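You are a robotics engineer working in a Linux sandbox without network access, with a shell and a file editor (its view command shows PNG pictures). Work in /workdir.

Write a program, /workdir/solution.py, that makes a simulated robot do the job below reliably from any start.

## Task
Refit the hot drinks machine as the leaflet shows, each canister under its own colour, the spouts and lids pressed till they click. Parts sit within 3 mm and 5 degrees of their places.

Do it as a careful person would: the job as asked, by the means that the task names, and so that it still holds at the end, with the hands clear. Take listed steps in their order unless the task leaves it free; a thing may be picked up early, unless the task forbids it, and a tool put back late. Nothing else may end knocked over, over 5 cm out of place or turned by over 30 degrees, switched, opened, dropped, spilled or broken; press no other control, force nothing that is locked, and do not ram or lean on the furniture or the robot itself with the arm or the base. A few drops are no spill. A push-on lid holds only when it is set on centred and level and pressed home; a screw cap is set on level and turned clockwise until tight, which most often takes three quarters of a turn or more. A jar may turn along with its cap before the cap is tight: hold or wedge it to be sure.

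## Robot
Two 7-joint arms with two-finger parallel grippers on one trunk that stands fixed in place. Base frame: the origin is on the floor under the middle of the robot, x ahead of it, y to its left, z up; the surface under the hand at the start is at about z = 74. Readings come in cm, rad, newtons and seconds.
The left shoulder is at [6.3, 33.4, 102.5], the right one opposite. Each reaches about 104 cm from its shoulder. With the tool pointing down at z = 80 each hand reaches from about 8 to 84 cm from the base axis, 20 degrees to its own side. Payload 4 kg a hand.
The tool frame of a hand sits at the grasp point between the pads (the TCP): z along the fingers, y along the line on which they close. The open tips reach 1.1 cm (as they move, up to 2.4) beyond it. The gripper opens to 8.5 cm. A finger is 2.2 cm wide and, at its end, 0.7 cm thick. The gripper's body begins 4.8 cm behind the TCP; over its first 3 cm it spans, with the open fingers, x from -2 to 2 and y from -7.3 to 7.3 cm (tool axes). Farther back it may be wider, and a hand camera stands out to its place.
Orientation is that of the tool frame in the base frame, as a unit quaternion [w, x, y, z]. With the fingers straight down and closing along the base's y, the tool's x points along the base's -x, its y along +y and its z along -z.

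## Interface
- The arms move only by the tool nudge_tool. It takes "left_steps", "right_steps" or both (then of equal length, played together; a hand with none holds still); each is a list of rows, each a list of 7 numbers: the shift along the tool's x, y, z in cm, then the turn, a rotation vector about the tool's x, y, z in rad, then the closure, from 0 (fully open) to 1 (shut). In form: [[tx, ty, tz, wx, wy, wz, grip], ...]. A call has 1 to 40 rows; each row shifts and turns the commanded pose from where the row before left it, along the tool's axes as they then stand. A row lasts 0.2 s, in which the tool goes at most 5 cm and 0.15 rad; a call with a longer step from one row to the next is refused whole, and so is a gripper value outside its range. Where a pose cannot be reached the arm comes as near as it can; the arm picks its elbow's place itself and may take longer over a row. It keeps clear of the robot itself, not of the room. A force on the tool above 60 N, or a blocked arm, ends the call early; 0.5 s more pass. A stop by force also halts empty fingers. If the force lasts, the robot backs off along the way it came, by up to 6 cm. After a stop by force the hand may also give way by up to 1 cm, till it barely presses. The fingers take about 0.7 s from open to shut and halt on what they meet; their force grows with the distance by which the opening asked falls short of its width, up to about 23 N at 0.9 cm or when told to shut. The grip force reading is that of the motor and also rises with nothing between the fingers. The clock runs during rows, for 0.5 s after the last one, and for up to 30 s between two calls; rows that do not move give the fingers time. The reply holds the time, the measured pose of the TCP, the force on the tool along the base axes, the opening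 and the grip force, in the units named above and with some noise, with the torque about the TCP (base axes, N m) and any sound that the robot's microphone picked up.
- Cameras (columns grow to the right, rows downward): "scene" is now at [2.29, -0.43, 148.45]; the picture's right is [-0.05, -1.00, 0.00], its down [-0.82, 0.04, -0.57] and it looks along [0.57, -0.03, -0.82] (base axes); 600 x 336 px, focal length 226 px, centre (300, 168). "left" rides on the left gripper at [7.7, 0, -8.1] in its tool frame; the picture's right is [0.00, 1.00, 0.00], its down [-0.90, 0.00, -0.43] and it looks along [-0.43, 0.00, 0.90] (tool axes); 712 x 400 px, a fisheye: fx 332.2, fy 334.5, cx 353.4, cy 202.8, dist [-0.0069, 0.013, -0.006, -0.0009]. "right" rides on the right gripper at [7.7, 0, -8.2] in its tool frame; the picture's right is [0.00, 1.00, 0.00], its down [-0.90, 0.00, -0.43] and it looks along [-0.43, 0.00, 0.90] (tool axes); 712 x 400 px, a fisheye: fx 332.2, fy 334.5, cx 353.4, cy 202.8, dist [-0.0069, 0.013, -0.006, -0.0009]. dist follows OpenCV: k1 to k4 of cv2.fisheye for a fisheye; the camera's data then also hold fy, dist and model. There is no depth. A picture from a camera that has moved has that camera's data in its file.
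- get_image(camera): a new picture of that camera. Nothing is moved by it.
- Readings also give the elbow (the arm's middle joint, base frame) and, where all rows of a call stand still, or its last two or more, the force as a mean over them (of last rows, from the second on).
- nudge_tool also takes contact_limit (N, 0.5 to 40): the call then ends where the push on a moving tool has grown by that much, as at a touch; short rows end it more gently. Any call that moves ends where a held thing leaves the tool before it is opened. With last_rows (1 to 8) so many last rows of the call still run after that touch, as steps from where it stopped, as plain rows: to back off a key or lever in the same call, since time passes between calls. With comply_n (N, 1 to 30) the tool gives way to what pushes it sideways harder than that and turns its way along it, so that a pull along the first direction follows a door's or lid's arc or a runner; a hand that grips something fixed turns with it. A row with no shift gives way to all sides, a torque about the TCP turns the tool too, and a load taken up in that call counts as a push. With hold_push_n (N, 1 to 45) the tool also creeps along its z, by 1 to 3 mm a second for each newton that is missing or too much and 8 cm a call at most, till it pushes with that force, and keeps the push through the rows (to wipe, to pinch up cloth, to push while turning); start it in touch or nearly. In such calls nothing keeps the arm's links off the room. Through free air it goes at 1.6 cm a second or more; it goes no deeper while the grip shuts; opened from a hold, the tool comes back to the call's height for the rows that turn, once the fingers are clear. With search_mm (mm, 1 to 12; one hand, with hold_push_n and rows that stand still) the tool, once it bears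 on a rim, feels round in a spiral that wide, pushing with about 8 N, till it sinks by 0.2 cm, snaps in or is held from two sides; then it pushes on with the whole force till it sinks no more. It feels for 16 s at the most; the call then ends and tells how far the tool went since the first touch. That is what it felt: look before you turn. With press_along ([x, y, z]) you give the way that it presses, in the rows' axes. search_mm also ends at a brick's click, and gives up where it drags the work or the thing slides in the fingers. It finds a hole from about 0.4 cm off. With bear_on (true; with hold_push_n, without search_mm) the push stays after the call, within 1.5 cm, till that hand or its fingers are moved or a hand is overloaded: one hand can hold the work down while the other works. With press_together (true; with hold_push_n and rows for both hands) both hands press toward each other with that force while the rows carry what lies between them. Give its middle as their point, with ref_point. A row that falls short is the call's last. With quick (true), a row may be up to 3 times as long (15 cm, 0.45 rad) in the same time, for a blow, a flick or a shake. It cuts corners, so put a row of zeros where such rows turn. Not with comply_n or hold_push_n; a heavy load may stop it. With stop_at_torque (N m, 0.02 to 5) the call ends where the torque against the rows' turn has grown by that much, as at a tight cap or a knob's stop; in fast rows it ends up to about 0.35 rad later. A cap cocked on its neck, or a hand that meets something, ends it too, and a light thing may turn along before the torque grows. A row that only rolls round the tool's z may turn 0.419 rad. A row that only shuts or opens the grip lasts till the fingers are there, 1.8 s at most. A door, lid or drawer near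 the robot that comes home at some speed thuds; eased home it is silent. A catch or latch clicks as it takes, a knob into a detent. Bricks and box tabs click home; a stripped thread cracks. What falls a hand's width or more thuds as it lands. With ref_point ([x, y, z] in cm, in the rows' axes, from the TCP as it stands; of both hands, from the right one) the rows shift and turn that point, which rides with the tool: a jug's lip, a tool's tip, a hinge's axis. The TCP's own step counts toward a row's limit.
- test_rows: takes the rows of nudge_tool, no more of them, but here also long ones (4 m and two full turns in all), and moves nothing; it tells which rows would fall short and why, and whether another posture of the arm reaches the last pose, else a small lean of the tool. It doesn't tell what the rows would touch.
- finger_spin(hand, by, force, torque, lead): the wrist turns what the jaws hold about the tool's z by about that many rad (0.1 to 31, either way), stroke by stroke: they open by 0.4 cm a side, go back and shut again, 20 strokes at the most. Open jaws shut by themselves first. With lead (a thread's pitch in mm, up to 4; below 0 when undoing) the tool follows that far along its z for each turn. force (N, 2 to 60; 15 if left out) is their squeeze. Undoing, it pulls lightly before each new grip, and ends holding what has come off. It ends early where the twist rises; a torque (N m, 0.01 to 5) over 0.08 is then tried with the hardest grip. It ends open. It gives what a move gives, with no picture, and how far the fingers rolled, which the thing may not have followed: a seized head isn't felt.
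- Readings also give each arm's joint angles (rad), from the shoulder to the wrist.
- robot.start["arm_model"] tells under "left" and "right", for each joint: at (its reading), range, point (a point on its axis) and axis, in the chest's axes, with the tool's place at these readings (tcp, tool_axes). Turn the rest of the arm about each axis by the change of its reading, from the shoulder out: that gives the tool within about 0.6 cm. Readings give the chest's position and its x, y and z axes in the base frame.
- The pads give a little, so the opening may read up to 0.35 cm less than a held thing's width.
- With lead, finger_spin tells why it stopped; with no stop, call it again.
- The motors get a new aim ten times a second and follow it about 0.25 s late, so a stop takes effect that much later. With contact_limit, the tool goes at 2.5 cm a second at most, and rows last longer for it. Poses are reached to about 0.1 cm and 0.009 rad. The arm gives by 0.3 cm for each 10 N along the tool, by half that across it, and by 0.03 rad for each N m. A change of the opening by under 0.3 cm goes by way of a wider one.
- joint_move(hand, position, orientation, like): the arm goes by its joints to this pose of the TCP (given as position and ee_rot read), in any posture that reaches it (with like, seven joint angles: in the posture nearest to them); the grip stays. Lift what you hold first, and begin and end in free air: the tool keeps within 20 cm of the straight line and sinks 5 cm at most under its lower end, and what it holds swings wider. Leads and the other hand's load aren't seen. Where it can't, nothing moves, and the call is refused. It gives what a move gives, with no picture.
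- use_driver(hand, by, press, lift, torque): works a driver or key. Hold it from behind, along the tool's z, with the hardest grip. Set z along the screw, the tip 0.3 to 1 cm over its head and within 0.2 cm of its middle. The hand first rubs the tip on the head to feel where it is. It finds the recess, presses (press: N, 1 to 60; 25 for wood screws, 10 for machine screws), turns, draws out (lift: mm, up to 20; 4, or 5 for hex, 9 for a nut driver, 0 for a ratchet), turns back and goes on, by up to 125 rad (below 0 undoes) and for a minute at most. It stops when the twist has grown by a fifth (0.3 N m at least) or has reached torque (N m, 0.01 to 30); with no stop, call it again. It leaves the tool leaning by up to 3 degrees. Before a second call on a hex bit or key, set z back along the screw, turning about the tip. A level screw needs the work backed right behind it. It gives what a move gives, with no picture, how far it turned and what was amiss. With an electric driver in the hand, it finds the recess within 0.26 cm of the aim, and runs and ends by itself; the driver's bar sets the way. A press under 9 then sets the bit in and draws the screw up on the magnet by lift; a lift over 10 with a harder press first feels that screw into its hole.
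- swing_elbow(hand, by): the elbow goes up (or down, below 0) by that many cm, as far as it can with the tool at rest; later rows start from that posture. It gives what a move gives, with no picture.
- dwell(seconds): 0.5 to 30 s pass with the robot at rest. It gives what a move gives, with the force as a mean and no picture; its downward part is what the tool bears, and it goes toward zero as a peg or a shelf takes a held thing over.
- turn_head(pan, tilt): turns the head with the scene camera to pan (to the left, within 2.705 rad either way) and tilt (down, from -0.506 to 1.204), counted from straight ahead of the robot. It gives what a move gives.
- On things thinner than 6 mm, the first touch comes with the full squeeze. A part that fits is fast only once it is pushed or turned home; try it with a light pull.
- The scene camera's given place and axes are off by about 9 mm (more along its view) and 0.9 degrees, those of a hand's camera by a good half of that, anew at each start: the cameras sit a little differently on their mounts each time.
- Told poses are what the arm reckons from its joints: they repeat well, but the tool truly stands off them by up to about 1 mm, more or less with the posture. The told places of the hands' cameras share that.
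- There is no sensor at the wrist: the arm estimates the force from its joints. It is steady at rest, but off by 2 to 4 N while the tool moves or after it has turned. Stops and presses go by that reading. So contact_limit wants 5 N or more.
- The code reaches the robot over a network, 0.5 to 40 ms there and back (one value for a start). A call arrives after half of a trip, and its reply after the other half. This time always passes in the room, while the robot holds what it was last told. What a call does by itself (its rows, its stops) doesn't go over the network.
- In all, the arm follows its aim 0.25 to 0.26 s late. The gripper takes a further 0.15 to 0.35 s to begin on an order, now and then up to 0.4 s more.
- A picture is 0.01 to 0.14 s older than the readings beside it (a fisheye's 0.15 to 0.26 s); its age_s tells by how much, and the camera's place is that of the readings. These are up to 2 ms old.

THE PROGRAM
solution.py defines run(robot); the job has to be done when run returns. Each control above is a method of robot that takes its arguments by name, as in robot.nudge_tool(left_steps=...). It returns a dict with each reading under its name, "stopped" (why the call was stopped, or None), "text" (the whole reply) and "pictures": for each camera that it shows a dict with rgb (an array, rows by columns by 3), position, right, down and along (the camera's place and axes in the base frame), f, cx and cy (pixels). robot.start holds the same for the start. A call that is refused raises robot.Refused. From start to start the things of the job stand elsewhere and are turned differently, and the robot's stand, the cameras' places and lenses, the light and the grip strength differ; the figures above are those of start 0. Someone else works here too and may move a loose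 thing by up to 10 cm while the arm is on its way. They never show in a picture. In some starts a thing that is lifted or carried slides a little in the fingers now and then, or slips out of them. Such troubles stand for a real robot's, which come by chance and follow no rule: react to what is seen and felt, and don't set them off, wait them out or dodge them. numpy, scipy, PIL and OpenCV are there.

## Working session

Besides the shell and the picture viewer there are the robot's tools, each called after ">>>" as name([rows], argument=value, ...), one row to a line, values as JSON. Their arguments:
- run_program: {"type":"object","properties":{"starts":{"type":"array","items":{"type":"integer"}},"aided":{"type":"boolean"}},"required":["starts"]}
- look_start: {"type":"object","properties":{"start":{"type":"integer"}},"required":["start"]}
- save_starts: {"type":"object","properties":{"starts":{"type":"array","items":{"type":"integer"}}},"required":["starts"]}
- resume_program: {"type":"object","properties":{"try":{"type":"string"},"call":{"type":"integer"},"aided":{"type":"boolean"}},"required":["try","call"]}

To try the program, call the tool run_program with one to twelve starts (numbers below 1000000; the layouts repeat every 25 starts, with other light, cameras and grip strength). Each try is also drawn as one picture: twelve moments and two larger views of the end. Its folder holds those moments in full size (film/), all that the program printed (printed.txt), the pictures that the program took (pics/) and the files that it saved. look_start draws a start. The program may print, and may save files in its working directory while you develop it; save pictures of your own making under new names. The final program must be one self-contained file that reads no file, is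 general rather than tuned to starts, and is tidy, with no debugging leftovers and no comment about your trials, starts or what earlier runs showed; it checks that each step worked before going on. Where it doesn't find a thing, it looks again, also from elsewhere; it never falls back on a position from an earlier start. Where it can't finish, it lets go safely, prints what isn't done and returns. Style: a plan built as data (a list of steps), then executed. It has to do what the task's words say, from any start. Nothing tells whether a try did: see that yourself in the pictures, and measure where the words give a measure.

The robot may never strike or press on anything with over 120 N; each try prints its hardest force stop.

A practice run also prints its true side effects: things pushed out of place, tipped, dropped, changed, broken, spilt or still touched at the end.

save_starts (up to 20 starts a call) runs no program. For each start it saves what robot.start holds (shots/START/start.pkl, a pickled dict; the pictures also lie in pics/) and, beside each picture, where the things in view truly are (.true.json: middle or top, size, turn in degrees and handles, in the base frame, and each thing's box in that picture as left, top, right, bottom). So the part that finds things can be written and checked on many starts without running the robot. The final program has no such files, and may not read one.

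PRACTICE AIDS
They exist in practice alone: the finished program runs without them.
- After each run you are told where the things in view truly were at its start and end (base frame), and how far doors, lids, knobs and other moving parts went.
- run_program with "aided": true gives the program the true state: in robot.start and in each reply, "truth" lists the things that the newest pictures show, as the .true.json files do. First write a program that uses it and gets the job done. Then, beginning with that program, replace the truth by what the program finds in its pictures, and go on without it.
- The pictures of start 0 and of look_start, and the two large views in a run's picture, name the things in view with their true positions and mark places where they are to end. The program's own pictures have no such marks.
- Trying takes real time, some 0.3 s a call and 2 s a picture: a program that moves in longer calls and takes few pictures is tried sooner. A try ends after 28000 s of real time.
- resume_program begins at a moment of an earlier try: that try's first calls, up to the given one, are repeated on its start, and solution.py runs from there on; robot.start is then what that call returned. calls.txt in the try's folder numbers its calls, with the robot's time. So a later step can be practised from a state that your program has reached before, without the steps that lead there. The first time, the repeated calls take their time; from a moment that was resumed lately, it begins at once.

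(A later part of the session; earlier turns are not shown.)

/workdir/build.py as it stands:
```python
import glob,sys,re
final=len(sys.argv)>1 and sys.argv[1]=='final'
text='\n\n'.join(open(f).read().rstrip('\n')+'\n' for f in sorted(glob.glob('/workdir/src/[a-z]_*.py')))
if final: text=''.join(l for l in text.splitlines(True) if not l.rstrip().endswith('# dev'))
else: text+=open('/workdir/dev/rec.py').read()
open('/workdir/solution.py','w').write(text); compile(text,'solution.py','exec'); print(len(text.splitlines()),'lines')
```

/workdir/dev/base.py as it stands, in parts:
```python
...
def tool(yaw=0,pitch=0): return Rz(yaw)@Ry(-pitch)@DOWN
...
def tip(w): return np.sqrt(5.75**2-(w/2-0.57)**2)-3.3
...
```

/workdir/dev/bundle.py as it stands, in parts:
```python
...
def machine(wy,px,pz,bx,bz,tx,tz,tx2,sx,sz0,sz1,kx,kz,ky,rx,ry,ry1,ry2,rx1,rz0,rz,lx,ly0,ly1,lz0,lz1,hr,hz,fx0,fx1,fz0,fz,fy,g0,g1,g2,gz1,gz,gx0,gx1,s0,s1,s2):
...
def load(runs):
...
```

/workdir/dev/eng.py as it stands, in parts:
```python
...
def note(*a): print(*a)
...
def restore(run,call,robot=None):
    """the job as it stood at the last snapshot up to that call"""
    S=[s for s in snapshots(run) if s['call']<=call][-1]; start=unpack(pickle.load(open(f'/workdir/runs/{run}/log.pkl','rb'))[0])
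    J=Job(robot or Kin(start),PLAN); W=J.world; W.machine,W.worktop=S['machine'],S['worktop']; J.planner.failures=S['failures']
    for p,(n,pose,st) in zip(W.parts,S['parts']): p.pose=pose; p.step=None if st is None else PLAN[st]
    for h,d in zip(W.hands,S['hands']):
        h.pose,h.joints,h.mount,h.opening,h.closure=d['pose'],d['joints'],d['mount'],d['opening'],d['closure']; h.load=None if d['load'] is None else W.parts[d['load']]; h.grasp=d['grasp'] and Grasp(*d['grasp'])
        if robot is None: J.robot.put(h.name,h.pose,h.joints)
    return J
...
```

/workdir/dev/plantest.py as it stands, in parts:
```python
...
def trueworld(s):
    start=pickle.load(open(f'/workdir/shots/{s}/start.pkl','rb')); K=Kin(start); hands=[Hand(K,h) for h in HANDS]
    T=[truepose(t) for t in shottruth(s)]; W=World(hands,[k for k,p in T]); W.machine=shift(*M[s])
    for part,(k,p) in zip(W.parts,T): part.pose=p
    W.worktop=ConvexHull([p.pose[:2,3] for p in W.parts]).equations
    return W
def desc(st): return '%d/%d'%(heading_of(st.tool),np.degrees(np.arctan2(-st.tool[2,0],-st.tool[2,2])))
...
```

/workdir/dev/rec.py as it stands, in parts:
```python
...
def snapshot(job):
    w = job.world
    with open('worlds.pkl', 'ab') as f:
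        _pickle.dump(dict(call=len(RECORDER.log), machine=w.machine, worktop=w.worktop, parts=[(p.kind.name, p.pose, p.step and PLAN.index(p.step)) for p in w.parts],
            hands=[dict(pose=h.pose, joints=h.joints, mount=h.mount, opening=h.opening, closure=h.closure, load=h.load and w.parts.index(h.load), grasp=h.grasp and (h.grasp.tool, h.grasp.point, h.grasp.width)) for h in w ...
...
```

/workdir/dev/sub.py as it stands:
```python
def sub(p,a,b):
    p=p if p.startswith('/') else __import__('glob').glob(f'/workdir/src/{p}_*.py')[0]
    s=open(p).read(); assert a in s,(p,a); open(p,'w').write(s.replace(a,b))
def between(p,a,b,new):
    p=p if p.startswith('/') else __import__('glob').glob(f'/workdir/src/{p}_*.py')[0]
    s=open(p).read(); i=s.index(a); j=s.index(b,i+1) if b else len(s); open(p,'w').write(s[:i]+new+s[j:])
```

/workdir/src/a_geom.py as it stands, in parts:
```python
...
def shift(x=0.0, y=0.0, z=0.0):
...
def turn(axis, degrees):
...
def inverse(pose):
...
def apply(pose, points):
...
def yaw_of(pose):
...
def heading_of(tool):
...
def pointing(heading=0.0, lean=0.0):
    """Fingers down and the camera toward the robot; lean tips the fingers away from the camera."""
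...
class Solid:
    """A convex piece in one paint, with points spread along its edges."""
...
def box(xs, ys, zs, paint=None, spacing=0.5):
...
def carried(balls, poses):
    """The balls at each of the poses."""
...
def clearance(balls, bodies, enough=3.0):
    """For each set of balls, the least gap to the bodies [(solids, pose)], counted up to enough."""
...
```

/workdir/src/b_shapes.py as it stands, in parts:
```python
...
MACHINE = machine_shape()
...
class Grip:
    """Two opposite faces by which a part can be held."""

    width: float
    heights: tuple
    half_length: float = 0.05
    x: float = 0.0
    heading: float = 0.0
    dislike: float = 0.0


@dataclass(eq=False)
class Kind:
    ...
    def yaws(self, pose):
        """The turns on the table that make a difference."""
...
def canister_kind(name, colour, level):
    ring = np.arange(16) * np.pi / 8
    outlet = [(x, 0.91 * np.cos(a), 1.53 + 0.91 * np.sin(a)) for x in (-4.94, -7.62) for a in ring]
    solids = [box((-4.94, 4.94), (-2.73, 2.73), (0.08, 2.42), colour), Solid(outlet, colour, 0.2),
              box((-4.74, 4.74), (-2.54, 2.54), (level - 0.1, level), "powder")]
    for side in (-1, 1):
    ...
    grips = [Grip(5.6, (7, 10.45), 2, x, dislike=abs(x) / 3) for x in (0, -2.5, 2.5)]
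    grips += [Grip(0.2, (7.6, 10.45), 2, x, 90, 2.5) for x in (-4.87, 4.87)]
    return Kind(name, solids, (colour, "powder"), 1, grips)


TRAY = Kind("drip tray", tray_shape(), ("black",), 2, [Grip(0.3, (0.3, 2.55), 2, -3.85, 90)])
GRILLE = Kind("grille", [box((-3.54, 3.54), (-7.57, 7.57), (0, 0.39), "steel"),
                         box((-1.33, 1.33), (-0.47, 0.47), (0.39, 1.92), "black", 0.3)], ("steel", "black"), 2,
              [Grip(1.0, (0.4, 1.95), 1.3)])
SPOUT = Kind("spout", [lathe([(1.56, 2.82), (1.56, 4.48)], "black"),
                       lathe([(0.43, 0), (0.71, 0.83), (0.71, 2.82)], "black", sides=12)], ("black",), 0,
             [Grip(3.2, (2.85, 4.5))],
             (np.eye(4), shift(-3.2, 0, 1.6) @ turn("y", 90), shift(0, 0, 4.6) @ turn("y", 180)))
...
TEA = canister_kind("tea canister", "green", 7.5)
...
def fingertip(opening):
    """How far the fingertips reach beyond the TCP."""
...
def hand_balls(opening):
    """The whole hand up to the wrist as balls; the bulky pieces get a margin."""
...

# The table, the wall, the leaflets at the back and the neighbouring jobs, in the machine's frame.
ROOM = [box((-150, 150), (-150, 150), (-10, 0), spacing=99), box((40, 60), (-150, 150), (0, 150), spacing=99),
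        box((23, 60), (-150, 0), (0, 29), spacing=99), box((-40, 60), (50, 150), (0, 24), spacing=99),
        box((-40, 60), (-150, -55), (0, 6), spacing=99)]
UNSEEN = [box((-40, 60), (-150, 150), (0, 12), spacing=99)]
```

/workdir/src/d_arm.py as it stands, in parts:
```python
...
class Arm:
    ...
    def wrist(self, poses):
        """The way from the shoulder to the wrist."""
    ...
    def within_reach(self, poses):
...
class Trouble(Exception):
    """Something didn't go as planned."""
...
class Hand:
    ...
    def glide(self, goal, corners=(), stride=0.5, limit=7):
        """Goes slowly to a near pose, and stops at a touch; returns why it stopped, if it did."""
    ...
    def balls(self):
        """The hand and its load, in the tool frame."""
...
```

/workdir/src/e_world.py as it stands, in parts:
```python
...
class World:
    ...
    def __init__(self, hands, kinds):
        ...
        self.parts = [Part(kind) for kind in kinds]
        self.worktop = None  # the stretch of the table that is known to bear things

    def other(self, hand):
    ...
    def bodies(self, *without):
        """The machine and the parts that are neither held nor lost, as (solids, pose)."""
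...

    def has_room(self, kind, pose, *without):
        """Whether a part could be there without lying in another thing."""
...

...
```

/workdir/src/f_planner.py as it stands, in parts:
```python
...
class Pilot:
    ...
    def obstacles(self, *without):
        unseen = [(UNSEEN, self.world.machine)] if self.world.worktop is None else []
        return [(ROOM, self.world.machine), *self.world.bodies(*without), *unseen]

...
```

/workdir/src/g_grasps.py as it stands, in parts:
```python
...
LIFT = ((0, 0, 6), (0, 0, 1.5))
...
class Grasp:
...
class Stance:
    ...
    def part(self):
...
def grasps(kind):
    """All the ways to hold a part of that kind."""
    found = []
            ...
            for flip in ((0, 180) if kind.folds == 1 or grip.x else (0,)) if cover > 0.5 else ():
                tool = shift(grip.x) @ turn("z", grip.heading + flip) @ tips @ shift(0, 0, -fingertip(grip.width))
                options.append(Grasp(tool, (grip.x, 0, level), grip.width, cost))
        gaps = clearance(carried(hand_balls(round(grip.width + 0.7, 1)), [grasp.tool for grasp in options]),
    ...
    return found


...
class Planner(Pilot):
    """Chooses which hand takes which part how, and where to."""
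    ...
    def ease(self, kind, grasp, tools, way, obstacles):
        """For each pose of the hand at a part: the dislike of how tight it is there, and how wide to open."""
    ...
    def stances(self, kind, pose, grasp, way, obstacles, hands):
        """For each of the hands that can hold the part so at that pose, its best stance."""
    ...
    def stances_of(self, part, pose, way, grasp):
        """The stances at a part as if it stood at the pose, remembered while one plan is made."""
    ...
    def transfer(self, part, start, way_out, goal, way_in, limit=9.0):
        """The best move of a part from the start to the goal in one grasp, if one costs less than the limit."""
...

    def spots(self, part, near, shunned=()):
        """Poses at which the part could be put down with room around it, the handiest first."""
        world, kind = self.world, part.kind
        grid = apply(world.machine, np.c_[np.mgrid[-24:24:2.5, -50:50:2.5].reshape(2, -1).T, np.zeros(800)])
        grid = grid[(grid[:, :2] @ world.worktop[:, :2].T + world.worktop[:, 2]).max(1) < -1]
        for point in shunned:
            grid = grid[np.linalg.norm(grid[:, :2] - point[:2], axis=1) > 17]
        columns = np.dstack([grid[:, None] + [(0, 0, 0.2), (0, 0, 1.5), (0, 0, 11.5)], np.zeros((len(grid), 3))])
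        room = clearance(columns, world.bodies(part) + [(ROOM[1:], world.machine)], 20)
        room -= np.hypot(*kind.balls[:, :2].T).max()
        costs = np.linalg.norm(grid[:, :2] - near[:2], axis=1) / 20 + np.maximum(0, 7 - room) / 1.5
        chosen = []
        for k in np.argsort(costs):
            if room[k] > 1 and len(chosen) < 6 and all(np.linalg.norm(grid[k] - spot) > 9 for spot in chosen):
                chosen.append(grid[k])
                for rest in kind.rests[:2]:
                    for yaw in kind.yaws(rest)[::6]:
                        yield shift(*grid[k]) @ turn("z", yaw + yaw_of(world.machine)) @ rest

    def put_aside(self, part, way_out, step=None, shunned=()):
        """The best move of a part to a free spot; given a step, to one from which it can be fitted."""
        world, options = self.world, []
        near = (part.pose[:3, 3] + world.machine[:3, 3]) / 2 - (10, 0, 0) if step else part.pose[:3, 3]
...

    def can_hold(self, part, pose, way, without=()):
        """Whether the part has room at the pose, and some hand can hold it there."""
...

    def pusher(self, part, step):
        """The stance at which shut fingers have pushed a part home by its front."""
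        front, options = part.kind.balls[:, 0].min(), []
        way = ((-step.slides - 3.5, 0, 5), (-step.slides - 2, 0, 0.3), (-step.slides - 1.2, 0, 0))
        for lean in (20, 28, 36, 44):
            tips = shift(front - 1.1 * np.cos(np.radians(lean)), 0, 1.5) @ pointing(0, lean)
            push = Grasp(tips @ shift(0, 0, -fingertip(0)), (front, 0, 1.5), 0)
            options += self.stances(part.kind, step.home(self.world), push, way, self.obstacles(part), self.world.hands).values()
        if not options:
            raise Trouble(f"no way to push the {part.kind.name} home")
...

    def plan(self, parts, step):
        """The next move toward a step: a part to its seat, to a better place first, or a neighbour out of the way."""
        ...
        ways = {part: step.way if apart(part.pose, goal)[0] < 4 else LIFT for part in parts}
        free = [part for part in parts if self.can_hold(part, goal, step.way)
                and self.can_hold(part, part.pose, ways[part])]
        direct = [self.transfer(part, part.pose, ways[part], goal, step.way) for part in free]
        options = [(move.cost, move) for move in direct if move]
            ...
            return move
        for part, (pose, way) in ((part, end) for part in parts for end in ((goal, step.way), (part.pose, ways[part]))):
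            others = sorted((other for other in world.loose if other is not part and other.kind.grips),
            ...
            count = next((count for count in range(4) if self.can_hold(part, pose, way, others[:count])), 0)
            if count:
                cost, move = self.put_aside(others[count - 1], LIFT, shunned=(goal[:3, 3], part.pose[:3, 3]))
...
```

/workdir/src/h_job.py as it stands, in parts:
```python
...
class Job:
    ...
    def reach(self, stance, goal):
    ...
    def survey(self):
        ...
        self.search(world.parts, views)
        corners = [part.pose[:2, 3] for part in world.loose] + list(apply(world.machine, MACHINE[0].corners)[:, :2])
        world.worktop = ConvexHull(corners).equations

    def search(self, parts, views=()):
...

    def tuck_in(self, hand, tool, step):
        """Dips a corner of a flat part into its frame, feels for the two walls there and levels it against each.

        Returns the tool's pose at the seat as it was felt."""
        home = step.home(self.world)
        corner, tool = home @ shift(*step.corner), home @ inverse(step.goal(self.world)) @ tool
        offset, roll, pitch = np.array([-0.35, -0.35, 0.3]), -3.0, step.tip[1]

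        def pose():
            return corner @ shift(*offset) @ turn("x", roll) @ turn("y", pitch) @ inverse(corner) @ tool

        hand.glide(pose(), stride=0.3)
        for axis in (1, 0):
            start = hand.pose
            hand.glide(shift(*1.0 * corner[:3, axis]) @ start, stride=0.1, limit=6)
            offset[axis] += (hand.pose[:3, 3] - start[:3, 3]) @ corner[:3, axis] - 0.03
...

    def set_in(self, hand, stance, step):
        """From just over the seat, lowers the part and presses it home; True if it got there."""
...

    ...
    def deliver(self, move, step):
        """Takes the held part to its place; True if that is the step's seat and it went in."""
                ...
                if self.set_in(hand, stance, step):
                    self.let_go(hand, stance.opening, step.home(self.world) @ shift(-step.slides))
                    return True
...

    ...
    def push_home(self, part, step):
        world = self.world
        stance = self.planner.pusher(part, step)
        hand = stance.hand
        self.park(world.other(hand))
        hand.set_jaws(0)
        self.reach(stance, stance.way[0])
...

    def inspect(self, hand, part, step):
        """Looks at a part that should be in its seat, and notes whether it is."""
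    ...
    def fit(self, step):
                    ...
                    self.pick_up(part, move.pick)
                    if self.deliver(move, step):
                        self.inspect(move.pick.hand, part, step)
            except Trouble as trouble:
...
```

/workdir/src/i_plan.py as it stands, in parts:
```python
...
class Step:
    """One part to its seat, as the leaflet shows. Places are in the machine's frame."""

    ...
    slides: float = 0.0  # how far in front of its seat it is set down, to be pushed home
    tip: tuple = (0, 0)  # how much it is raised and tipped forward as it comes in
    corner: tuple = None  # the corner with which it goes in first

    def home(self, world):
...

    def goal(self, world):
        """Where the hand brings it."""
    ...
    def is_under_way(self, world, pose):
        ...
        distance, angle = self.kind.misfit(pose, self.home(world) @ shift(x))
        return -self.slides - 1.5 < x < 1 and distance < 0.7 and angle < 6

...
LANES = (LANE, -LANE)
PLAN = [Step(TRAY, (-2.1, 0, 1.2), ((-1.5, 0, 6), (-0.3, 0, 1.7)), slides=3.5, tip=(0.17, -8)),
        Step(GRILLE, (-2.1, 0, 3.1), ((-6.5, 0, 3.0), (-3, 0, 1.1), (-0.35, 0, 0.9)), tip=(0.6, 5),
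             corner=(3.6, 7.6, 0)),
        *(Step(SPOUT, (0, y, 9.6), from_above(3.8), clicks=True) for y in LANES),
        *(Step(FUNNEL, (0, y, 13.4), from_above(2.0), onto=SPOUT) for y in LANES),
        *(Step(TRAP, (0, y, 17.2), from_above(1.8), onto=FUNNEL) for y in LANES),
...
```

```bash
cd /workdir; grep -l "leaflet" shots/*/pics/*.true.json | head -1 | xargs python3 -c "
import json,sys
print([t for t in json.load(open(sys.argv[1]))['things'] if 'leaflet' in t['name']])"
cat > /tmp/e.py <<'E'
from sub import *
# room
between('b','# The table, the wall, the leaflets','UNSEEN =','''def room_shape(leaflet=22.5):
    """The table, the wall, the neighbouring jobs and the leaflet that leans back from its foot (machine's frame)."""
    side = ((leaflet, 0), (leaflet + 14.5, 29), (60, 29), (60, 0))
    return [box((-150, 150), (-150, 150), (-10, 0), spacing=99), box((40, 60), (-150, 150), (0, 150), spacing=99),
            box((-40, 60), (50, 150), (0, 24), spacing=99), box((-40, 60), (-150, -55), (0, 6), spacing=99),
            Solid([(x, y, z) for x, z in side for y in (-150, -10)], spacing=99)]


''')
sub('e','''        self.worktop = None  # the stretch of the table that is known to bear things
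''','''        self.room = room_shape()
        self.worktop = None  # the stretch of the table that is known to bear things
''')
sub('e','''    def has_room(self, kind''','''    def mark_out(self):
        """Learns from where the parts stand how far the table and the free space reach."""
        corners = [part.pose[:2, 3] for part in self.loose] + list(apply(self.machine, MACHINE[0].corners)[:, :2])
        self.worktop = ConvexHull(corners).equations
        points = [apply(inverse(self.machine) @ part.pose, part.kind.balls[:, :3]) for part in self.loose]
        self.room = room_shape(max([22.5] + [x + 0.3 - z / 2 for part in points for x, y, z in part if -40 < y < -11]))

    def has_room(self, kind''')
sub('h','''        corners = [part.pose[:2, 3] for part in world.loose] + list(apply(world.machine, MACHINE[0].corners)[:, :2])
        world.worktop = ConvexHull(corners).equations
''','''        world.mark_out()
''')
sub('f','[(ROOM, self.world.machine),','[(self.world.room, self.world.machine),')
sub('g','[(ROOM[1:], world.machine)]','[(world.room[1:], world.machine)]')
sub('/workdir/dev/plantest.py','W.worktop=ConvexHull([p.pose[:2,3] for p in W.parts]).equations','W.mark_out()')
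sub('/workdir/dev/rec.py','worktop=w.worktop,','worktop=w.worktop, leaflet=w.room[-1].corners[0, 0],')
sub('/workdir/dev/eng.py',"J.planner.failures=S['failures']","J.planner.failures=S['failures']; W.room=room_shape(S.get('leaflet',22.5))")
# grips
sub('b','''    heading: float = 0.0
    dislike: float = 0.0
''','''    heading: float = 0.0
    dislike: float = 0.0
    y: float = 0.0
''')
sub('b','''    grips += [Grip(0.2, (7.6, 10.45), 2, x, 90, 2.5) for x in (-4.87, 4.87)]''','''    grips += [Grip(0.2, (7.6, 10.45), 2, x, 90, 2.5 + abs(y) / 3, y) for x in (-4.87, 4.87) for y in (0, -1, 1)]''')
sub('g','''tool = shift(grip.x) @ turn''','''tool = shift(grip.x, grip.y) @ turn''')
sub('g','''Grasp(tool, (grip.x, 0, level)''','''Grasp(tool, (grip.x, grip.y, level)''')
sub('b','[Grip(3.2, (2.85, 4.5))],','[Grip(3.2, (2.85, 4.5)), Grip(1.45, (0.85, 2.7), dislike=1)],')
# grille
between('h','    def tuck_in(','    def set_in(','''    def tuck_in(self, hand, tool, step):
        """Dips one corner of a flat part into its frame, feels for the wall beside it and levels the part there.

        Returns the tool's pose at the goal as it was felt."""
        corner = shift(*apply(step.goal(self.world), step.corner)) @ turn("z", yaw_of(self.world.machine))
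        side, hold = corner[:3, 1], inverse(corner) @ tool
        hand.glide(corner @ shift(0, -0.35, 0.3) @ turn("x", -3) @ hold, stride=0.3)
        start = hand.pose
        hand.glide(shift(*side) @ start, stride=0.1, limit=6)
        wall = (hand.pose[:3, 3] - start[:3, 3]) @ side - 0.35
        hand.glide(corner @ shift(0, wall - 0.03, 0.3) @ hold, stride=0.2)
        note("tuck", round(wall, 2), hand.force)  # dev
        return corner @ shift(0, wall - 0.03, 0) @ hold

''')
between('g','    def pusher(','        if not options:','''    def pusher(self, part, step):
        """The stance at which shut fingers have pushed a part home."""
        (x, z), options = step.push, []
        way = ((-step.slides - 3.5, 0, 5), (-step.slides - 2, 0, step.tip[0] + 0.2), (-step.slides - 1.2, 0, step.tip[0]))
        for lean in (26, 32, 38):
            push = Grasp(shift(x, 0, z) @ pointing(0, lean) @ shift(0, 0, -fingertip(0)), (x, 0, z), 0)
            options += self.stances(part.kind, step.home(self.world), push, way, self.obstacles(part), self.world.hands).values()
''')
sub('i','''    tip: tuple = (0, 0)  # how much it is raised and tipped forward as it comes in
''','''    tip: tuple = (0, 0)  # how much it is raised and tipped forward there
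    push: tuple = None  # where on it (x, z) the fingertips push
''')
between('i','PLAN = [','        *(Step(SPOUT','''PLAN = [Step(TRAY, (-2.1, 0, 1.2), ((-1.5, 0, 6), (-0.3, 0, 1.7)), slides=3.5, tip=(0.17, -8), push=(-4.95, 1.5)),
        Step(GRILLE, (-2.1, 0, 3.1), ((-4, 0, 4), (-1.5, 0, 1.5), (-0.3, 0, 1.1)), slides=2.9, tip=(0.57, 9),
             push=(-1.4, 1.95), corner=(3.6, 7.6, 0)),
''')
sub('i','return -self.slides - 1.5 < x < 1 and distance < 0.7 and angle < 6','return -self.slides - 1.5 < x < -0.25 and distance < 0.9 and angle < 12')
sub('h','''step.home(self.world) @ shift(-step.slides))''','''step.goal(self.world))''')
sub('h','''                    if self.deliver(move, step):
                        self.inspect(move.pick.hand, part, step)''','''                    if self.deliver(move, step):
                        self.inspect(self.push_home(part, step) if step.slides else move.pick.hand, part, step)''')
E
dev/py /tmp/e.py && python3 build.py && (time dev/py plantest.py -v 5 7 18 0) 2>&1 | cut -c1-1500
```

```text
[{'name': 'drinks machine leaflet', 'centre': [73.8, 2.6, 87.3], 'size': [42.0, 19.3, 26.5], 'yaw': -102.0, 'tilt': 0, 'foot_top_z': [74.0, 100.5], 'box': [29, 229, 209, 402]}]
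1792 lines
5: drip  r -93/0>89/0 w0.3 g0.1 c1.8 6s; grill l 17/24>0/15 w1.0 g0.4 c1.7 1s; spout r 29/0>0/0 w3.2 g0.2 c0.5 6s; spout r 91/0>0/0 w3.2 g0.2 c1.7 2s; funne r -19/0>0/0 w5.65 g0.0 c0.1 3s; funne r 21/0>0/0 w5.65 g0.0 c0.1 1s; steam r 26/0>0/0 w5.7 g0.9 c1.0 7s; steam r -63/0>0/0 w5.7 g0.9 c1.1 3s; FAIL(tea canister) coffe l -6/16>0/16 w5.6 g0.1 c2.2 10s; chute l 100/0>0/0 w3.4 g0.2 c0.9 4s; chute r 0/7>0/7 w3.4 g0.1 c1.3 1s; lid l 74/-15>180/-15 w1.4 g0.5 c1.7 3s; lid r -77/-15>180/-15 w1.4 g0.5 c2.1 2s; [68s]
7: drip  r 85/-8>-90/-8 w0.3 g0.7 c3.3 16s; FAIL(grille) spout l 78/0>180/0 w3.2 g0.2 c1.2 4s; spout l 74/24>29/24 w3.2 g0.8 c3.0 2s; funne l -3/0>-15/0 w5.65 g0.0 c0.3 5s; funne l 0/-8>-165/-8 w5.65 g0.0 c1.1 2s; steam l 3/0>-15/0 w5.7 g0.9 c1.0 6s; steam l 1/0>29/0 w5.7 g0.9 c1.0 3s; tea c l -158/-15>180/-15 w5.6 g0.2 c1.6 7s; coffe l -135/0>0/0 w5.6 g1.8 c3.5 13s; chute l 4/-8>180/-8 w3.4 g0.1 c1.2 5s; chute l 168/-8>180/-8 w3.4 g0.2 c1.4 3s; lid l -43/0>180/0 w1.4 g0.4 c0.9 1s; lid l -28/0>180/0 w1.4 g0.4 c1.4 0s; [70s]
18: drip  l -84/0>89/0 w0.3 g0.1 c1.6 3s; grill r 9/24>0/15 w1.0 g0.4 c2.4 1s; spout l 5/0>180/0 w3.2 g0.2 c0.8 2s; ASIDE spout r -114/-58>119/32 w1.45 g2.2 c6.9 10s; spout r 119/-51>0/38 w3.2 g0.6 c4.5 1s; funne l 80/16>14/16 w5.65 g0.0 c1.2 11s; funne r -13/7>14/7 w5.65 g0.0 c1.2 3s; steam l -2/0>15/0 w5.7 g0.9 c1.2 7s; steam l 64/16>0/16 w5.7 g0.9 c2.3 4s; ASIDE tea c l 131/-24>59/-24 w5.6 g0.0 c2.4 120s; tea c l 59/7>0/7 w5.6 g0.0 c1.4 1s; coffe l -114/0>89/0 w0.2 g2.8 c4.8 25s; chute l -172/7>0/7 w3.4 g0.1 c1.6 6s; chute l 5/7>0/7 w3.4 g0.1 c1.3 3s; lid l -168/-8>180/-8 w1.4 g0.6 c2.1 2s; lid l -178/16>0/16 w1.4 g0.5 c2.2 3s; [203s]
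0: drip  r -88/0>89/0 w0.3 g0.1 c1.5 5s; grill l 1/24>0/15 w1.0 g0.4 c1.7 0s; spout r 23/0>0/0 w3.2 g0.2 c0.4 3s; spout r 25/0>0/0 w3.2 g0.2 c0.4 2s; funne r -21/0>0/0 w5.65 g0.0 c0.1 2s; funne r -24/0>0/0 w5.65 g0.0 c0.1 1s; steam r -26/0>0/0 w5.7 g0.9 c1.0 7s; steam r 111/7>0/7 w5.7 g0.9 c2.0 4s; tea c l 163/7>0/7 w5.6 g0.0 c0.9 2s; coffe r -178/7>0/7 w5.6 g0.0 c2.1 4s; chute l 87/0>0/0 w3.4 g0.1 c1.1 1s; chute l -129/0>0/0 w3.4 g0.2 c0.9 1s; lid l 74/-15>180/-15 w1.4 g0.5 c1.7 2s; lid l 172/-24>180/-24 w1.4 g0.7 c2.5 3s; [37s]

real	4m32.805s
user	6m12.919s
sys	0m5.404s
```

```bash
cd /workdir; cat > /tmp/t1.py <<'E'
from plantest import *
import eng
W=trueworld(7); P=Planner(W)
tray=next(p for p in W.parts if p.kind is TRAY); tray.pose=PLAN[0].home(W); tray.step=PLAN[0]
g=next(p for p in W.parts if p.kind is GRILLE); st=PLAN[1]
print([(p.kind.name,np.round(apply(inverse(W.machine),p.pose[:3,3])[:2]),round(yaw_of(p.pose))) for p in W.parts])
print('goal',P.can_hold(g,st.goal(W),st.way),'start',P.can_hold(g,g.pose,LIFT))
for gr in grasps(GRILLE):
    a=P.stances_of(g,st.goal(W),st.way,gr); b=P.stances_of(g,g.pose,LIFT,gr)
    if a or b: print(round(np.degrees(np.arctan2(-gr.tool[2,0],-gr.tool[2,2]))),round(gr.cost,1),{h.name:(desc(s),round(s.cost,1)) for h,s in a.items()},{h.name:(desc(s),round(s.cost,1)) for h,s in b.items()})
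try: print(desc(P.pusher(g,st)),P.pusher(g,st).hand.name)
except Trouble as e: print(e)
try: print(desc(P.pusher(tray,PLAN[0])),P.pusher(tray,PLAN[0]).hand.name)
except Trouble as e: print(e)
E
dev/py /tmp/t1.py
```

```text
[('funnel', array([-13., -14.]), 91), ('steam trap', array([ -3., -23.]), -131), ('tea canister', array([ 4., 21.]), 22), ('chute', array([ 6., 32.]), -175), ('funnel', array([ 12., -35.]), 42), ('steam trap', array([  1., -35.]), -73), ('coffee canister', array([28., 20.]), -135), ('chute', array([-17.,  27.]), -12), ('drip tray', array([-2.,  0.]), 0), ('grille', array([-12.,   1.]), 171), ('spout', array([  8., -17.]), 109), ('lid', array([-12.,  17.]), -28), ('spout', array([  4., -12.]), 180), ('lid', array([-13.,  37.]), -44), ('spout holder', array([ 13., -22.]), 0)]
goal True start True
-24 0.4 {'right': ('180/-14', np.float64(3.0))} {}
-24 0.7 {'right': ('180/-14', np.float64(3.0))} {}
-24 1.2 {'right': ('180/-14', np.float64(3.1))} {}
-8 0.3 {} {'left': ('-9/-8', np.float64(1.2))}
-8 0.7 {} {'left': ('-9/-8', np.float64(1.2))}
-8 1.3 {} {'left': ('-9/-8', np.float64(1.2))}
-8 2.2 {} {'left': ('-9/-8', np.float64(1.3))}
16 1.0 {'left': ('0/7', np.float64(2.8))} {}
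16 1.7 {'left': ('0/7', np.float64(2.7))} {}
24 0.4 {'right': ('0/15', np.float64(2.6))} {}
24 0.7 {'right': ('0/15', np.float64(2.6))} {}
24 1.2 {'right': ('0/15', np.float64(2.7))} {}
no way to push the grille home
no way to push the drip tray home
```

```bash
cd /workdir; cat > /tmp/t1.py <<'E'
from plantest import *
W=trueworld(7); P=Planner(W)
tray=next(p for p in W.parts if p.kind is TRAY); tray.pose=PLAN[0].home(W); tray.step=PLAN[0]
g=next(p for p in W.parts if p.kind is GRILLE); st=PLAN[1]
near=(g.pose[:3, 3] + W.machine[:3, 3]) / 2 - (10, 0, 0)
for spot in P.spots(g,near):
    t=time.time(); a=P.transfer(g,g.pose,LIFT,spot,LIFT); b=a and P.transfer(g,spot,LIFT,st.goal(W),st.way)
    print(np.round(spot[:2,3]),round(yaw_of(spot)),a and round(a.cost,1),b and round(b.cost,1),round(time.time()-t))
print(apply(W.machine,[(-24,0,0)]))
E
dev/py /tmp/t1.py; cp shots/7/pics/*left.png /tmp/l.png; cp shots/7/pics/*right.png /tmp/r.png;  python3 -c "
import cv2,numpy as np,glob
a=[cv2.imread(f)[::-1,::-1] for f in ('/tmp/l.png','/tmp/r.png')]; s=cv2.resize(cv2.imread(glob.glob('/workdir/shots/7/pics/*scene.png')[0]),(1424,797))
cv2.imwrite('/tmp/v.png',np.vstack([np.hstack(a),s]))"
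```

```text
[[17.72 35.   74.  ]]
```

View /tmp/v.png

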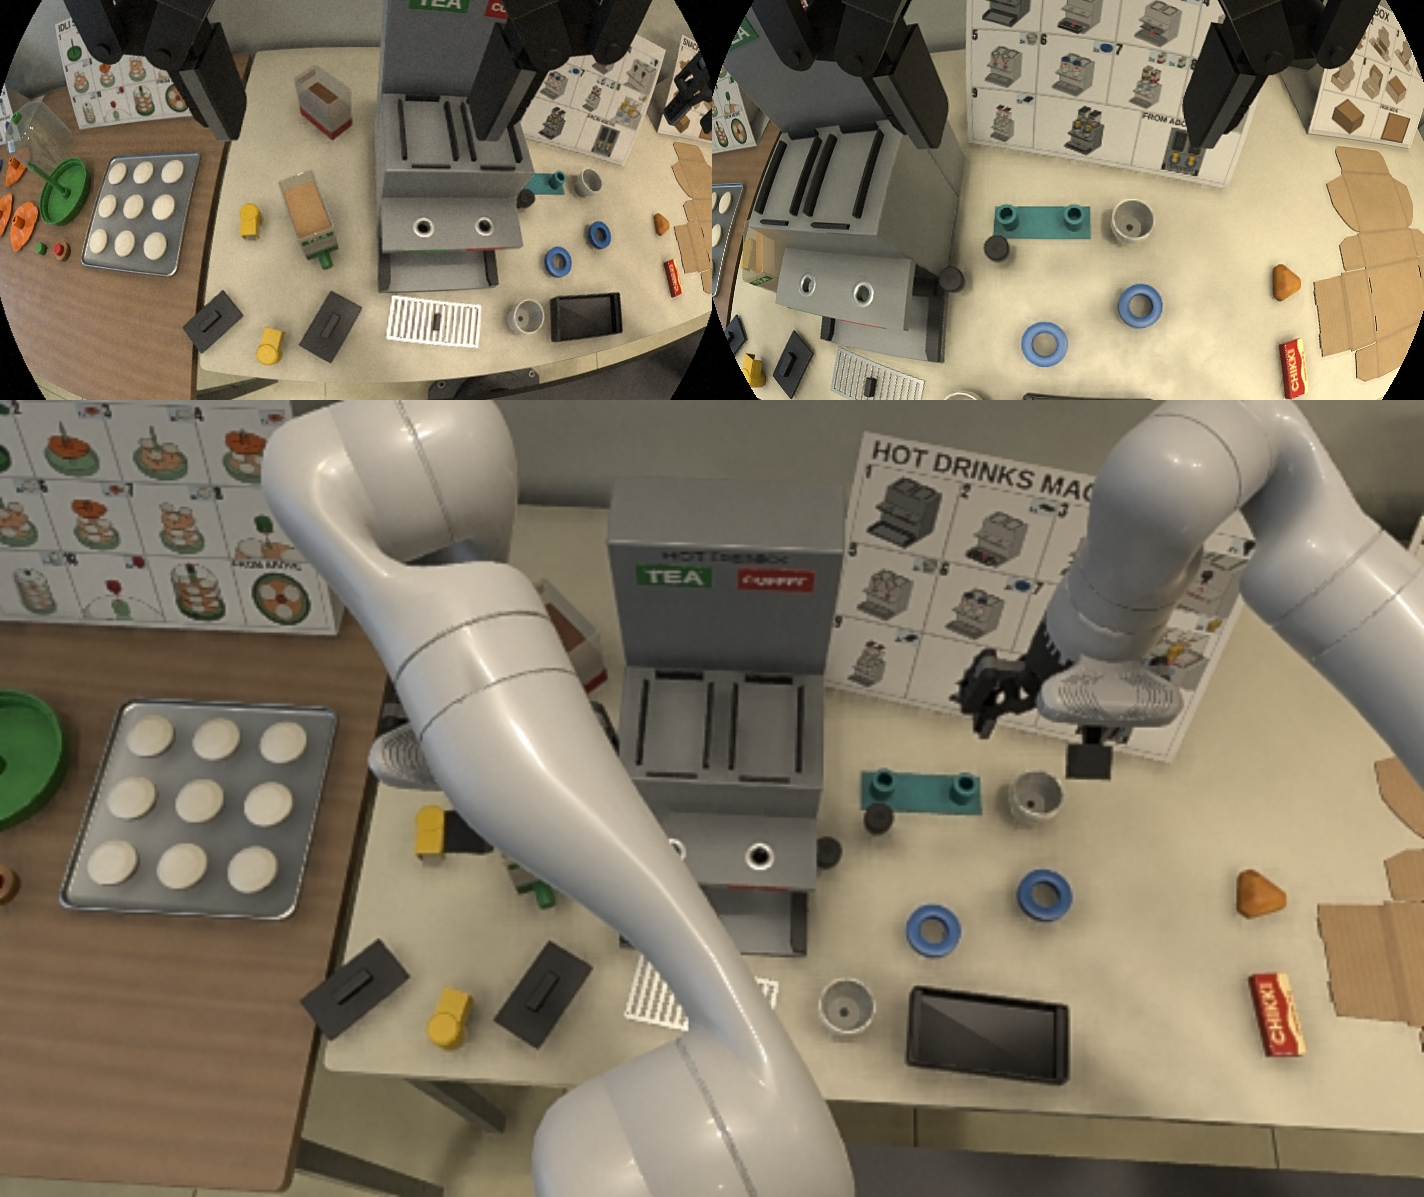

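```bash
cd /workdir; cat > /tmp/e.py <<'E'
from sub import *
between('g','    def spots(','    def put_aside(','''    def spots(self, part, near, shunned=()):
        """Poses at which the part could be put down with room around it, the handiest first."""
        world, kind = self.world, part.kind
        others = world.bodies(part) + [(world.room[1:], world.machine)]
        grid = apply(world.machine, np.c_[np.mgrid[-24:24:2, -50:50:2].reshape(2, -1).T, np.zeros(1200)])
        grid = grid[(grid[:, :2] @ world.worktop[:, :2].T + world.worktop[:, 2]).max(1) < 0]
        for point in shunned:
            grid = grid[np.linalg.norm(grid[:, :2] - point[:2], axis=1) > 17]
        columns = np.dstack([grid[:, None] + [(0, 0, 0.2), (0, 0, 1.5), (0, 0, 11.5)], np.zeros((len(grid), 3))])
        room = clearance(columns, others, 20) - np.hypot(*kind.balls[:, :2].T).max()
        costs = np.linalg.norm(grid[:, :2] - near[:2], axis=1) / 20 + np.maximum(0, 7 - room) / 1.5
        turns = np.array([turn("z", yaw + yaw_of(world.machine)) @ rest
                          for rest in kind.rests[:2] for yaw in kind.yaws(rest)[::6]])
        chosen = []
        for k in np.argsort(costs):
            if room[k] > -4 and len(chosen) < 6 and all(np.linalg.norm(grid[k] - spot) > 9 for spot in chosen):
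                poses = shift(*grid[k]) @ turns
                poses = poses[clearance(carried(kind.balls, poses), others) > 1]
                chosen += [grid[k]] * bool(len(poses))
                yield from poses

''')
between('g','    def pusher(','    def plan(','''    def pusher(self, part, step, without=()):
        """The best stance at which shut fingers have pushed a part home, if there is one."""
        (x, z), options = step.push, []
        way = ((-step.slides - 3.5, 0, 5), (-step.slides - 2, 0, step.tip[0] + 0.2), (-step.slides - 1.2, 0, step.tip[0]))
        for heading, lean in itertools.product((0, -25, 25), (20, 26, 32, 38)):
            tool = shift(x, 0, z) @ pointing(heading, lean) @ shift(0, 0, -fingertip(0))
            push = Grasp(tool, (x, 0, z), 0, abs(heading) / 15 + abs(lean - 32) / 12)
            options += self.stances(part.kind, step.home(self.world), push, way, self.obstacles(part, *without),
                                    self.world.hands).values()
        return min(options, key=lambda stance: stance.cost + stance.grasp.cost, default=None)

    def can_seat(self, part, step, without=()):
        return (self.can_hold(part, step.goal(self.world), step.way, without)
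                and (not step.push or self.pusher(part, step, without) is not None))

''')
between('g','''        free = [part for part in parts if self.can_hold(part, goal''','''        direct = [''','''        free = [part for part in parts if self.can_seat(part, step) and self.can_hold(part, part.pose, ways[part])]
''')
between('g','''        for part, (pose, way) in ((part, end)''','''            if count:''','''        for part, at_seat in itertools.product(parts, (True, False)):
            balls = carried(part.kind.balls, goal if at_seat else part.pose)
            others = sorted((other for other in world.loose if other is not part and other.kind.grips),
                            key=lambda other: clearance(balls, [(other.kind.solids, other.pose)], 30))
            count = next((count for count in range(4) if (self.can_seat(part, step, others[:count]) if at_seat else
                                                          self.can_hold(part, part.pose, ways[part], others[:count]))), 0)
''')
sub('h','''        stance = self.planner.pusher(part, step)
''','''        stance = self.planner.pusher(part, step)
        if stance is None:
            raise Trouble(f"no way to push the {part.kind.name} home")
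''')
E
dev/py /tmp/e.py && python3 build.py; cat > /tmp/t1.py <<'E'
from plantest import *
W=trueworld(5); P=Planner(W)
print([(p.kind.name,np.round(apply(inverse(W.machine),p.pose[:3,3])[:2],1),round(yaw_of(p.pose))) for p in W.parts if 'can' in p.kind.name])
g=next(p for p in W.parts if p.kind is TEA); st=PLAN[8]; ob=P.obstacles(g)
for gr in grasps(TEA):
    tool=g.pose@gr.tool; way=np.array(LIFT)
    r=[h.name for h in W.hands if h.arm.within_reach(tool)]
    c,o=P.ease(TEA,gr,tool[None],way,ob)
    if np.isfinite(c[0]) or r: print(gr.width,gr.point,'%d/%d'%(heading_of(tool),np.degrees(np.arctan2(-tool[2,0],-tool[2,2]))),r,c,round(np.linalg.norm(W.hands[0].arm.wrist(tool)),1),np.round(clearance(carried(hand_balls(round(gr.width,1)),tool),ob),1))
E
(dev/py plantest.py -v 7 | cut -c1-400) & dev/py /tmp/t1.py | awk 'NR==1 || (/left/ && NR%3==0) || !/inf/' | head -70; wait
```

```text
1801 lines
[('tea canister', array([31.7,  9.2]), -174), ('coffee canister', array([28.7, 31.4]), -6)]
5.6 (0, 0.0, 9.95) -174/-89 ['left', 'right'] [inf] 55.9 [-8.8]
5.6 (0, 0.0, 9.95) -174/-70 ['left', 'right'] [inf] 55.0 [-7.]
5.6 (0, 0.0, 9.95) -174/-70 ['left', 'right'] [inf] 54.4 [-6.7]
5.6 (0, 0.0, 9.95) -174/-57 ['left', 'right'] [inf] 56.7 [-3.9]
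5.6 (0, 0.0, 9.95) -174/-49 ['left', 'right'] [inf] 59.9 [-4.]
5.6 (0, 0.0, 9.95) -174/-49 ['left', 'right'] [inf] 59.1 [-4.]
5.6 (0, 0.0, 9.95) -174/-49 ['left', 'right'] [inf] 58.7 [-4.]
5.6 (0, 0.0, 9.95) -174/-44 ['left', 'right'] [inf] 61.4 [-4.4]
5.6 (0, 0.0, 9.95) -174/-44 ['left', 'right'] [inf] 61.0 [-3.9]
5.6 (0, 0.0, 9.95) -174/-37 ['left', 'right'] [inf] 63.9 [-6.4]
5.6 (0, 0.0, 9.95) -174/-37 ['left', 'right'] [inf] 63.5 [-5.8]
5.6 (0, 0.0, 9.95) -174/-31 ['left'] [inf] 66.6 [-7.5]
5.6 (0, 0.0, 9.95) -174/-31 ['left'] [inf] 66.2 [-7.6]
5.6 (0, 0.0, 9.95) -174/-31 ['left'] [inf] 66.0 [-7.6]
5.6 (0, 0.0, 9.95) -174/-24 ['left'] [inf] 70.0 [-7.6]
5.6 (0, 0.0, 9.95) -174/-24 ['left'] [inf] 69.9 [-7.5]
5.6 (0, 0.0, 9.95) 5/24 ['left'] [inf] 70.1 [-7.5]
5.6 (0, 0.0, 9.95) 5/24 ['left'] [inf] 69.9 [-7.6]
5.6 (0, 0.0, 9.95) 5/31 ['left'] [inf] 66.6 [-7.5]
5.6 (0, 0.0, 9.95) 5/31 ['left'] [inf] 66.2 [-7.6]
5.6 (0, 0.0, 9.95) 5/31 ['left'] [inf] 66.0 [-7.6]
5.6 (0, 0.0, 9.95) 5/38 ['left', 'right'] [inf] 63.7 [-6.2]
5.6 (0, 0.0, 9.95) 5/38 ['left', 'right'] [inf] 63.4 [-5.7]
5.6 (0, 0.0, 9.95) 5/43 ['left', 'right'] [inf] 61.6 [-4.6]
5.6 (0, 0.0, 9.95) 5/43 ['left', 'right'] [inf] 61.1 [-4.]
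5.6 (0, 0.0, 9.95) 5/50 ['left', 'right'] [inf] 59.6 [-4.6]
5.6 (0, 0.0, 9.95) 5/50 ['left', 'right'] [inf] 59.0 [-4.]
5.6 (0, 0.0, 9.95) 5/58 ['left', 'right'] [inf] 56.9 [-6.2]
5.6 (0, 0.0, 9.95) 5/58 ['left', 'right'] [inf] 56.4 [-6.6]
5.6 (0, 0.0, 9.95) 5/70 ['left', 'right'] [inf] 54.6 [-6.8]
5.6 (0, 0.0, 9.95) 5/90 ['left', 'right'] [inf] 55.5 [-8.8]
5.6 (-2.5, 0.0, 9.95) -174/-57 ['left', 'right'] [inf] 58.8 [-3.9]
5.6 (-2.5, 0.0, 9.95) -174/-49 ['left', 'right'] [inf] 62.0 [-6.]
5.6 (-2.5, 0.0, 9.95) -174/-49 ['left', 'right'] [inf] 61.3 [-5.]
5.6 (-2.5, 0.0, 9.95) -174/-49 ['left', 'right'] [inf] 60.8 [-4.4]
5.6 (-2.5, 0.0, 9.95) -174/-44 ['left', 'right'] [inf] 63.5 [-6.9]
5.6 (-2.5, 0.0, 9.95) -174/-44 ['left', 'right'] [inf] 63.1 [-6.3]
5.6 (-2.5, 0.0, 9.95) -174/-37 ['left'] [inf] 66.0 [-7.5]
5.6 (-2.5, 0.0, 9.95) -174/-37 ['left'] [inf] 65.6 [-7.6]
5.6 (-2.5, 0.0, 9.95) -174/-31 ['left'] [inf] 68.8 [-7.6]
5.6 (-2.5, 0.0, 9.95) -174/-31 ['left'] [inf] 68.4 [-7.5]
5.6 (-2.5, 0.0, 9.95) -174/-31 ['left'] [inf] 68.1 [-7.6]
5.6 (-2.5, 0.0, 9.95) -174/-24 ['left'] [inf] 72.2 [-7.1]
5.6 (-2.5, 0.0, 9.95) -174/-24 ['left'] [inf] 72.1 [-7.3]
5.6 (-2.5, 0.0, 9.95) 5/24 ['left'] [inf] 72.3 [-6.9]
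5.6 (-2.5, 0.0, 9.95) 5/24 ['left'] [inf] 72.1 [-7.3]
5.6 (-2.5, 0.0, 9.95) 5/31 ['left'] [inf] 68.8 [-7.6]
5.6 (-2.5, 0.0, 9.95) 5/31 ['left'] [inf] 68.4 [-7.5]
5.6 (-2.5, 0.0, 9.95) 5/31 ['left'] [inf] 68.1 [-7.6]
5.6 (-2.5, 0.0, 9.95) 5/38 ['left'] [inf] 65.9 [-7.5]
5.6 (-2.5, 0.0, 9.95) 5/38 ['left'] [inf] 65.5 [-7.6]
5.6 (-2.5, 0.0, 9.95) 5/43 ['left', 'right'] [inf] 63.7 [-7.1]
5.6 (-2.5, 0.0, 9.95) 5/43 ['left', 'right'] [inf] 63.2 [-6.5]
5.6 (-2.5, 0.0, 9.95) 5/50 ['left', 'right'] [inf] 61.7 [-5.5]
5.6 (-2.5, 0.0, 9.95) 5/50 ['left', 'right'] [inf] 61.1 [-4.8]
5.6 (-2.5, 0.0, 9.95) 5/58 ['left', 'right'] [inf] 59.0 [-5.4]
5.6 (-2.5, 0.0, 9.95) 5/58 ['left', 'right'] [inf] 58.5 [-5.6]
5.6 (2.5, 0.0, 7.3) -174/-122 ['left'] [inf] 66.9 [-10.5]
5.6 (2.5, 0.0, 7.3) -174/-122 ['left', 'right'] [inf] 66.7 [-10.1]
5.6 (2.5, 0.0, 7.3) -174/-110 ['left', 'right'] [inf] 61.7 [-9.1]
5.6 (2.5, 0.0, 7.3) -174/-110 ['left', 'right'] [inf] 61.4 [-9.4]
5.6 (2.5, 0.0, 9.95) -174/-89 ['left', 'right'] [inf] 54.7 [-7.9]
5.6 (2.5, 0.0, 9.95) -174/-89 ['left', 'right'] [inf] 54.1 [-7.]
5.6 (2.5, 0.0, 9.95) -174/-70 ['left', 'right'] [inf] 54.0 [-7.4]
5.6 (2.5, 0.0, 9.95) -174/-70 ['left', 'right'] [inf] 53.0 [-7.]
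5.6 (2.5, 0.0, 9.95) -174/-70 ['left', 'right'] [inf] 52.5 [-6.7]
5.6 (2.5, 0.0, 9.95) -174/-57 ['left', 'right'] [inf] 55.1 [-4.]
5.6 (2.5, 0.0, 9.95) -174/-57 ['left', 'right'] [inf] 54.5 [-4.2]
5.6 (2.5, 0.0, 9.95) -174/-49 ['left', 'right'] [inf] 57.5 [-4.]
7: FAIL(drip tray) FAIL(grille) spout l 78/0>180/0 w3.2 g0.2 c1.2 4s; spout l 74/24>29/24 w3.2 g0.8 c3.0 1s; funne l -3/0>-15/0 w5.65 g0.0 c0.3 4s; funne l 0/-8>-165/-8 w5.65 g0.0 c1.1 2s; steam l 3/0>-15/0 w5.7 g0.9 c1.0 5s; steam l 1/0>29/0 w5.7 g0.9 c1.0 2s; tea c l -158/-15>180/-15 w5.6 g0.2 c1.6 6s; coffe l -135/0>0/0 w5.6 g1.8 c3.5 10s; chute l 4/-8>180/-8 w3.4 g0.1 c1.2 4s; chute l 168/-8>1
```

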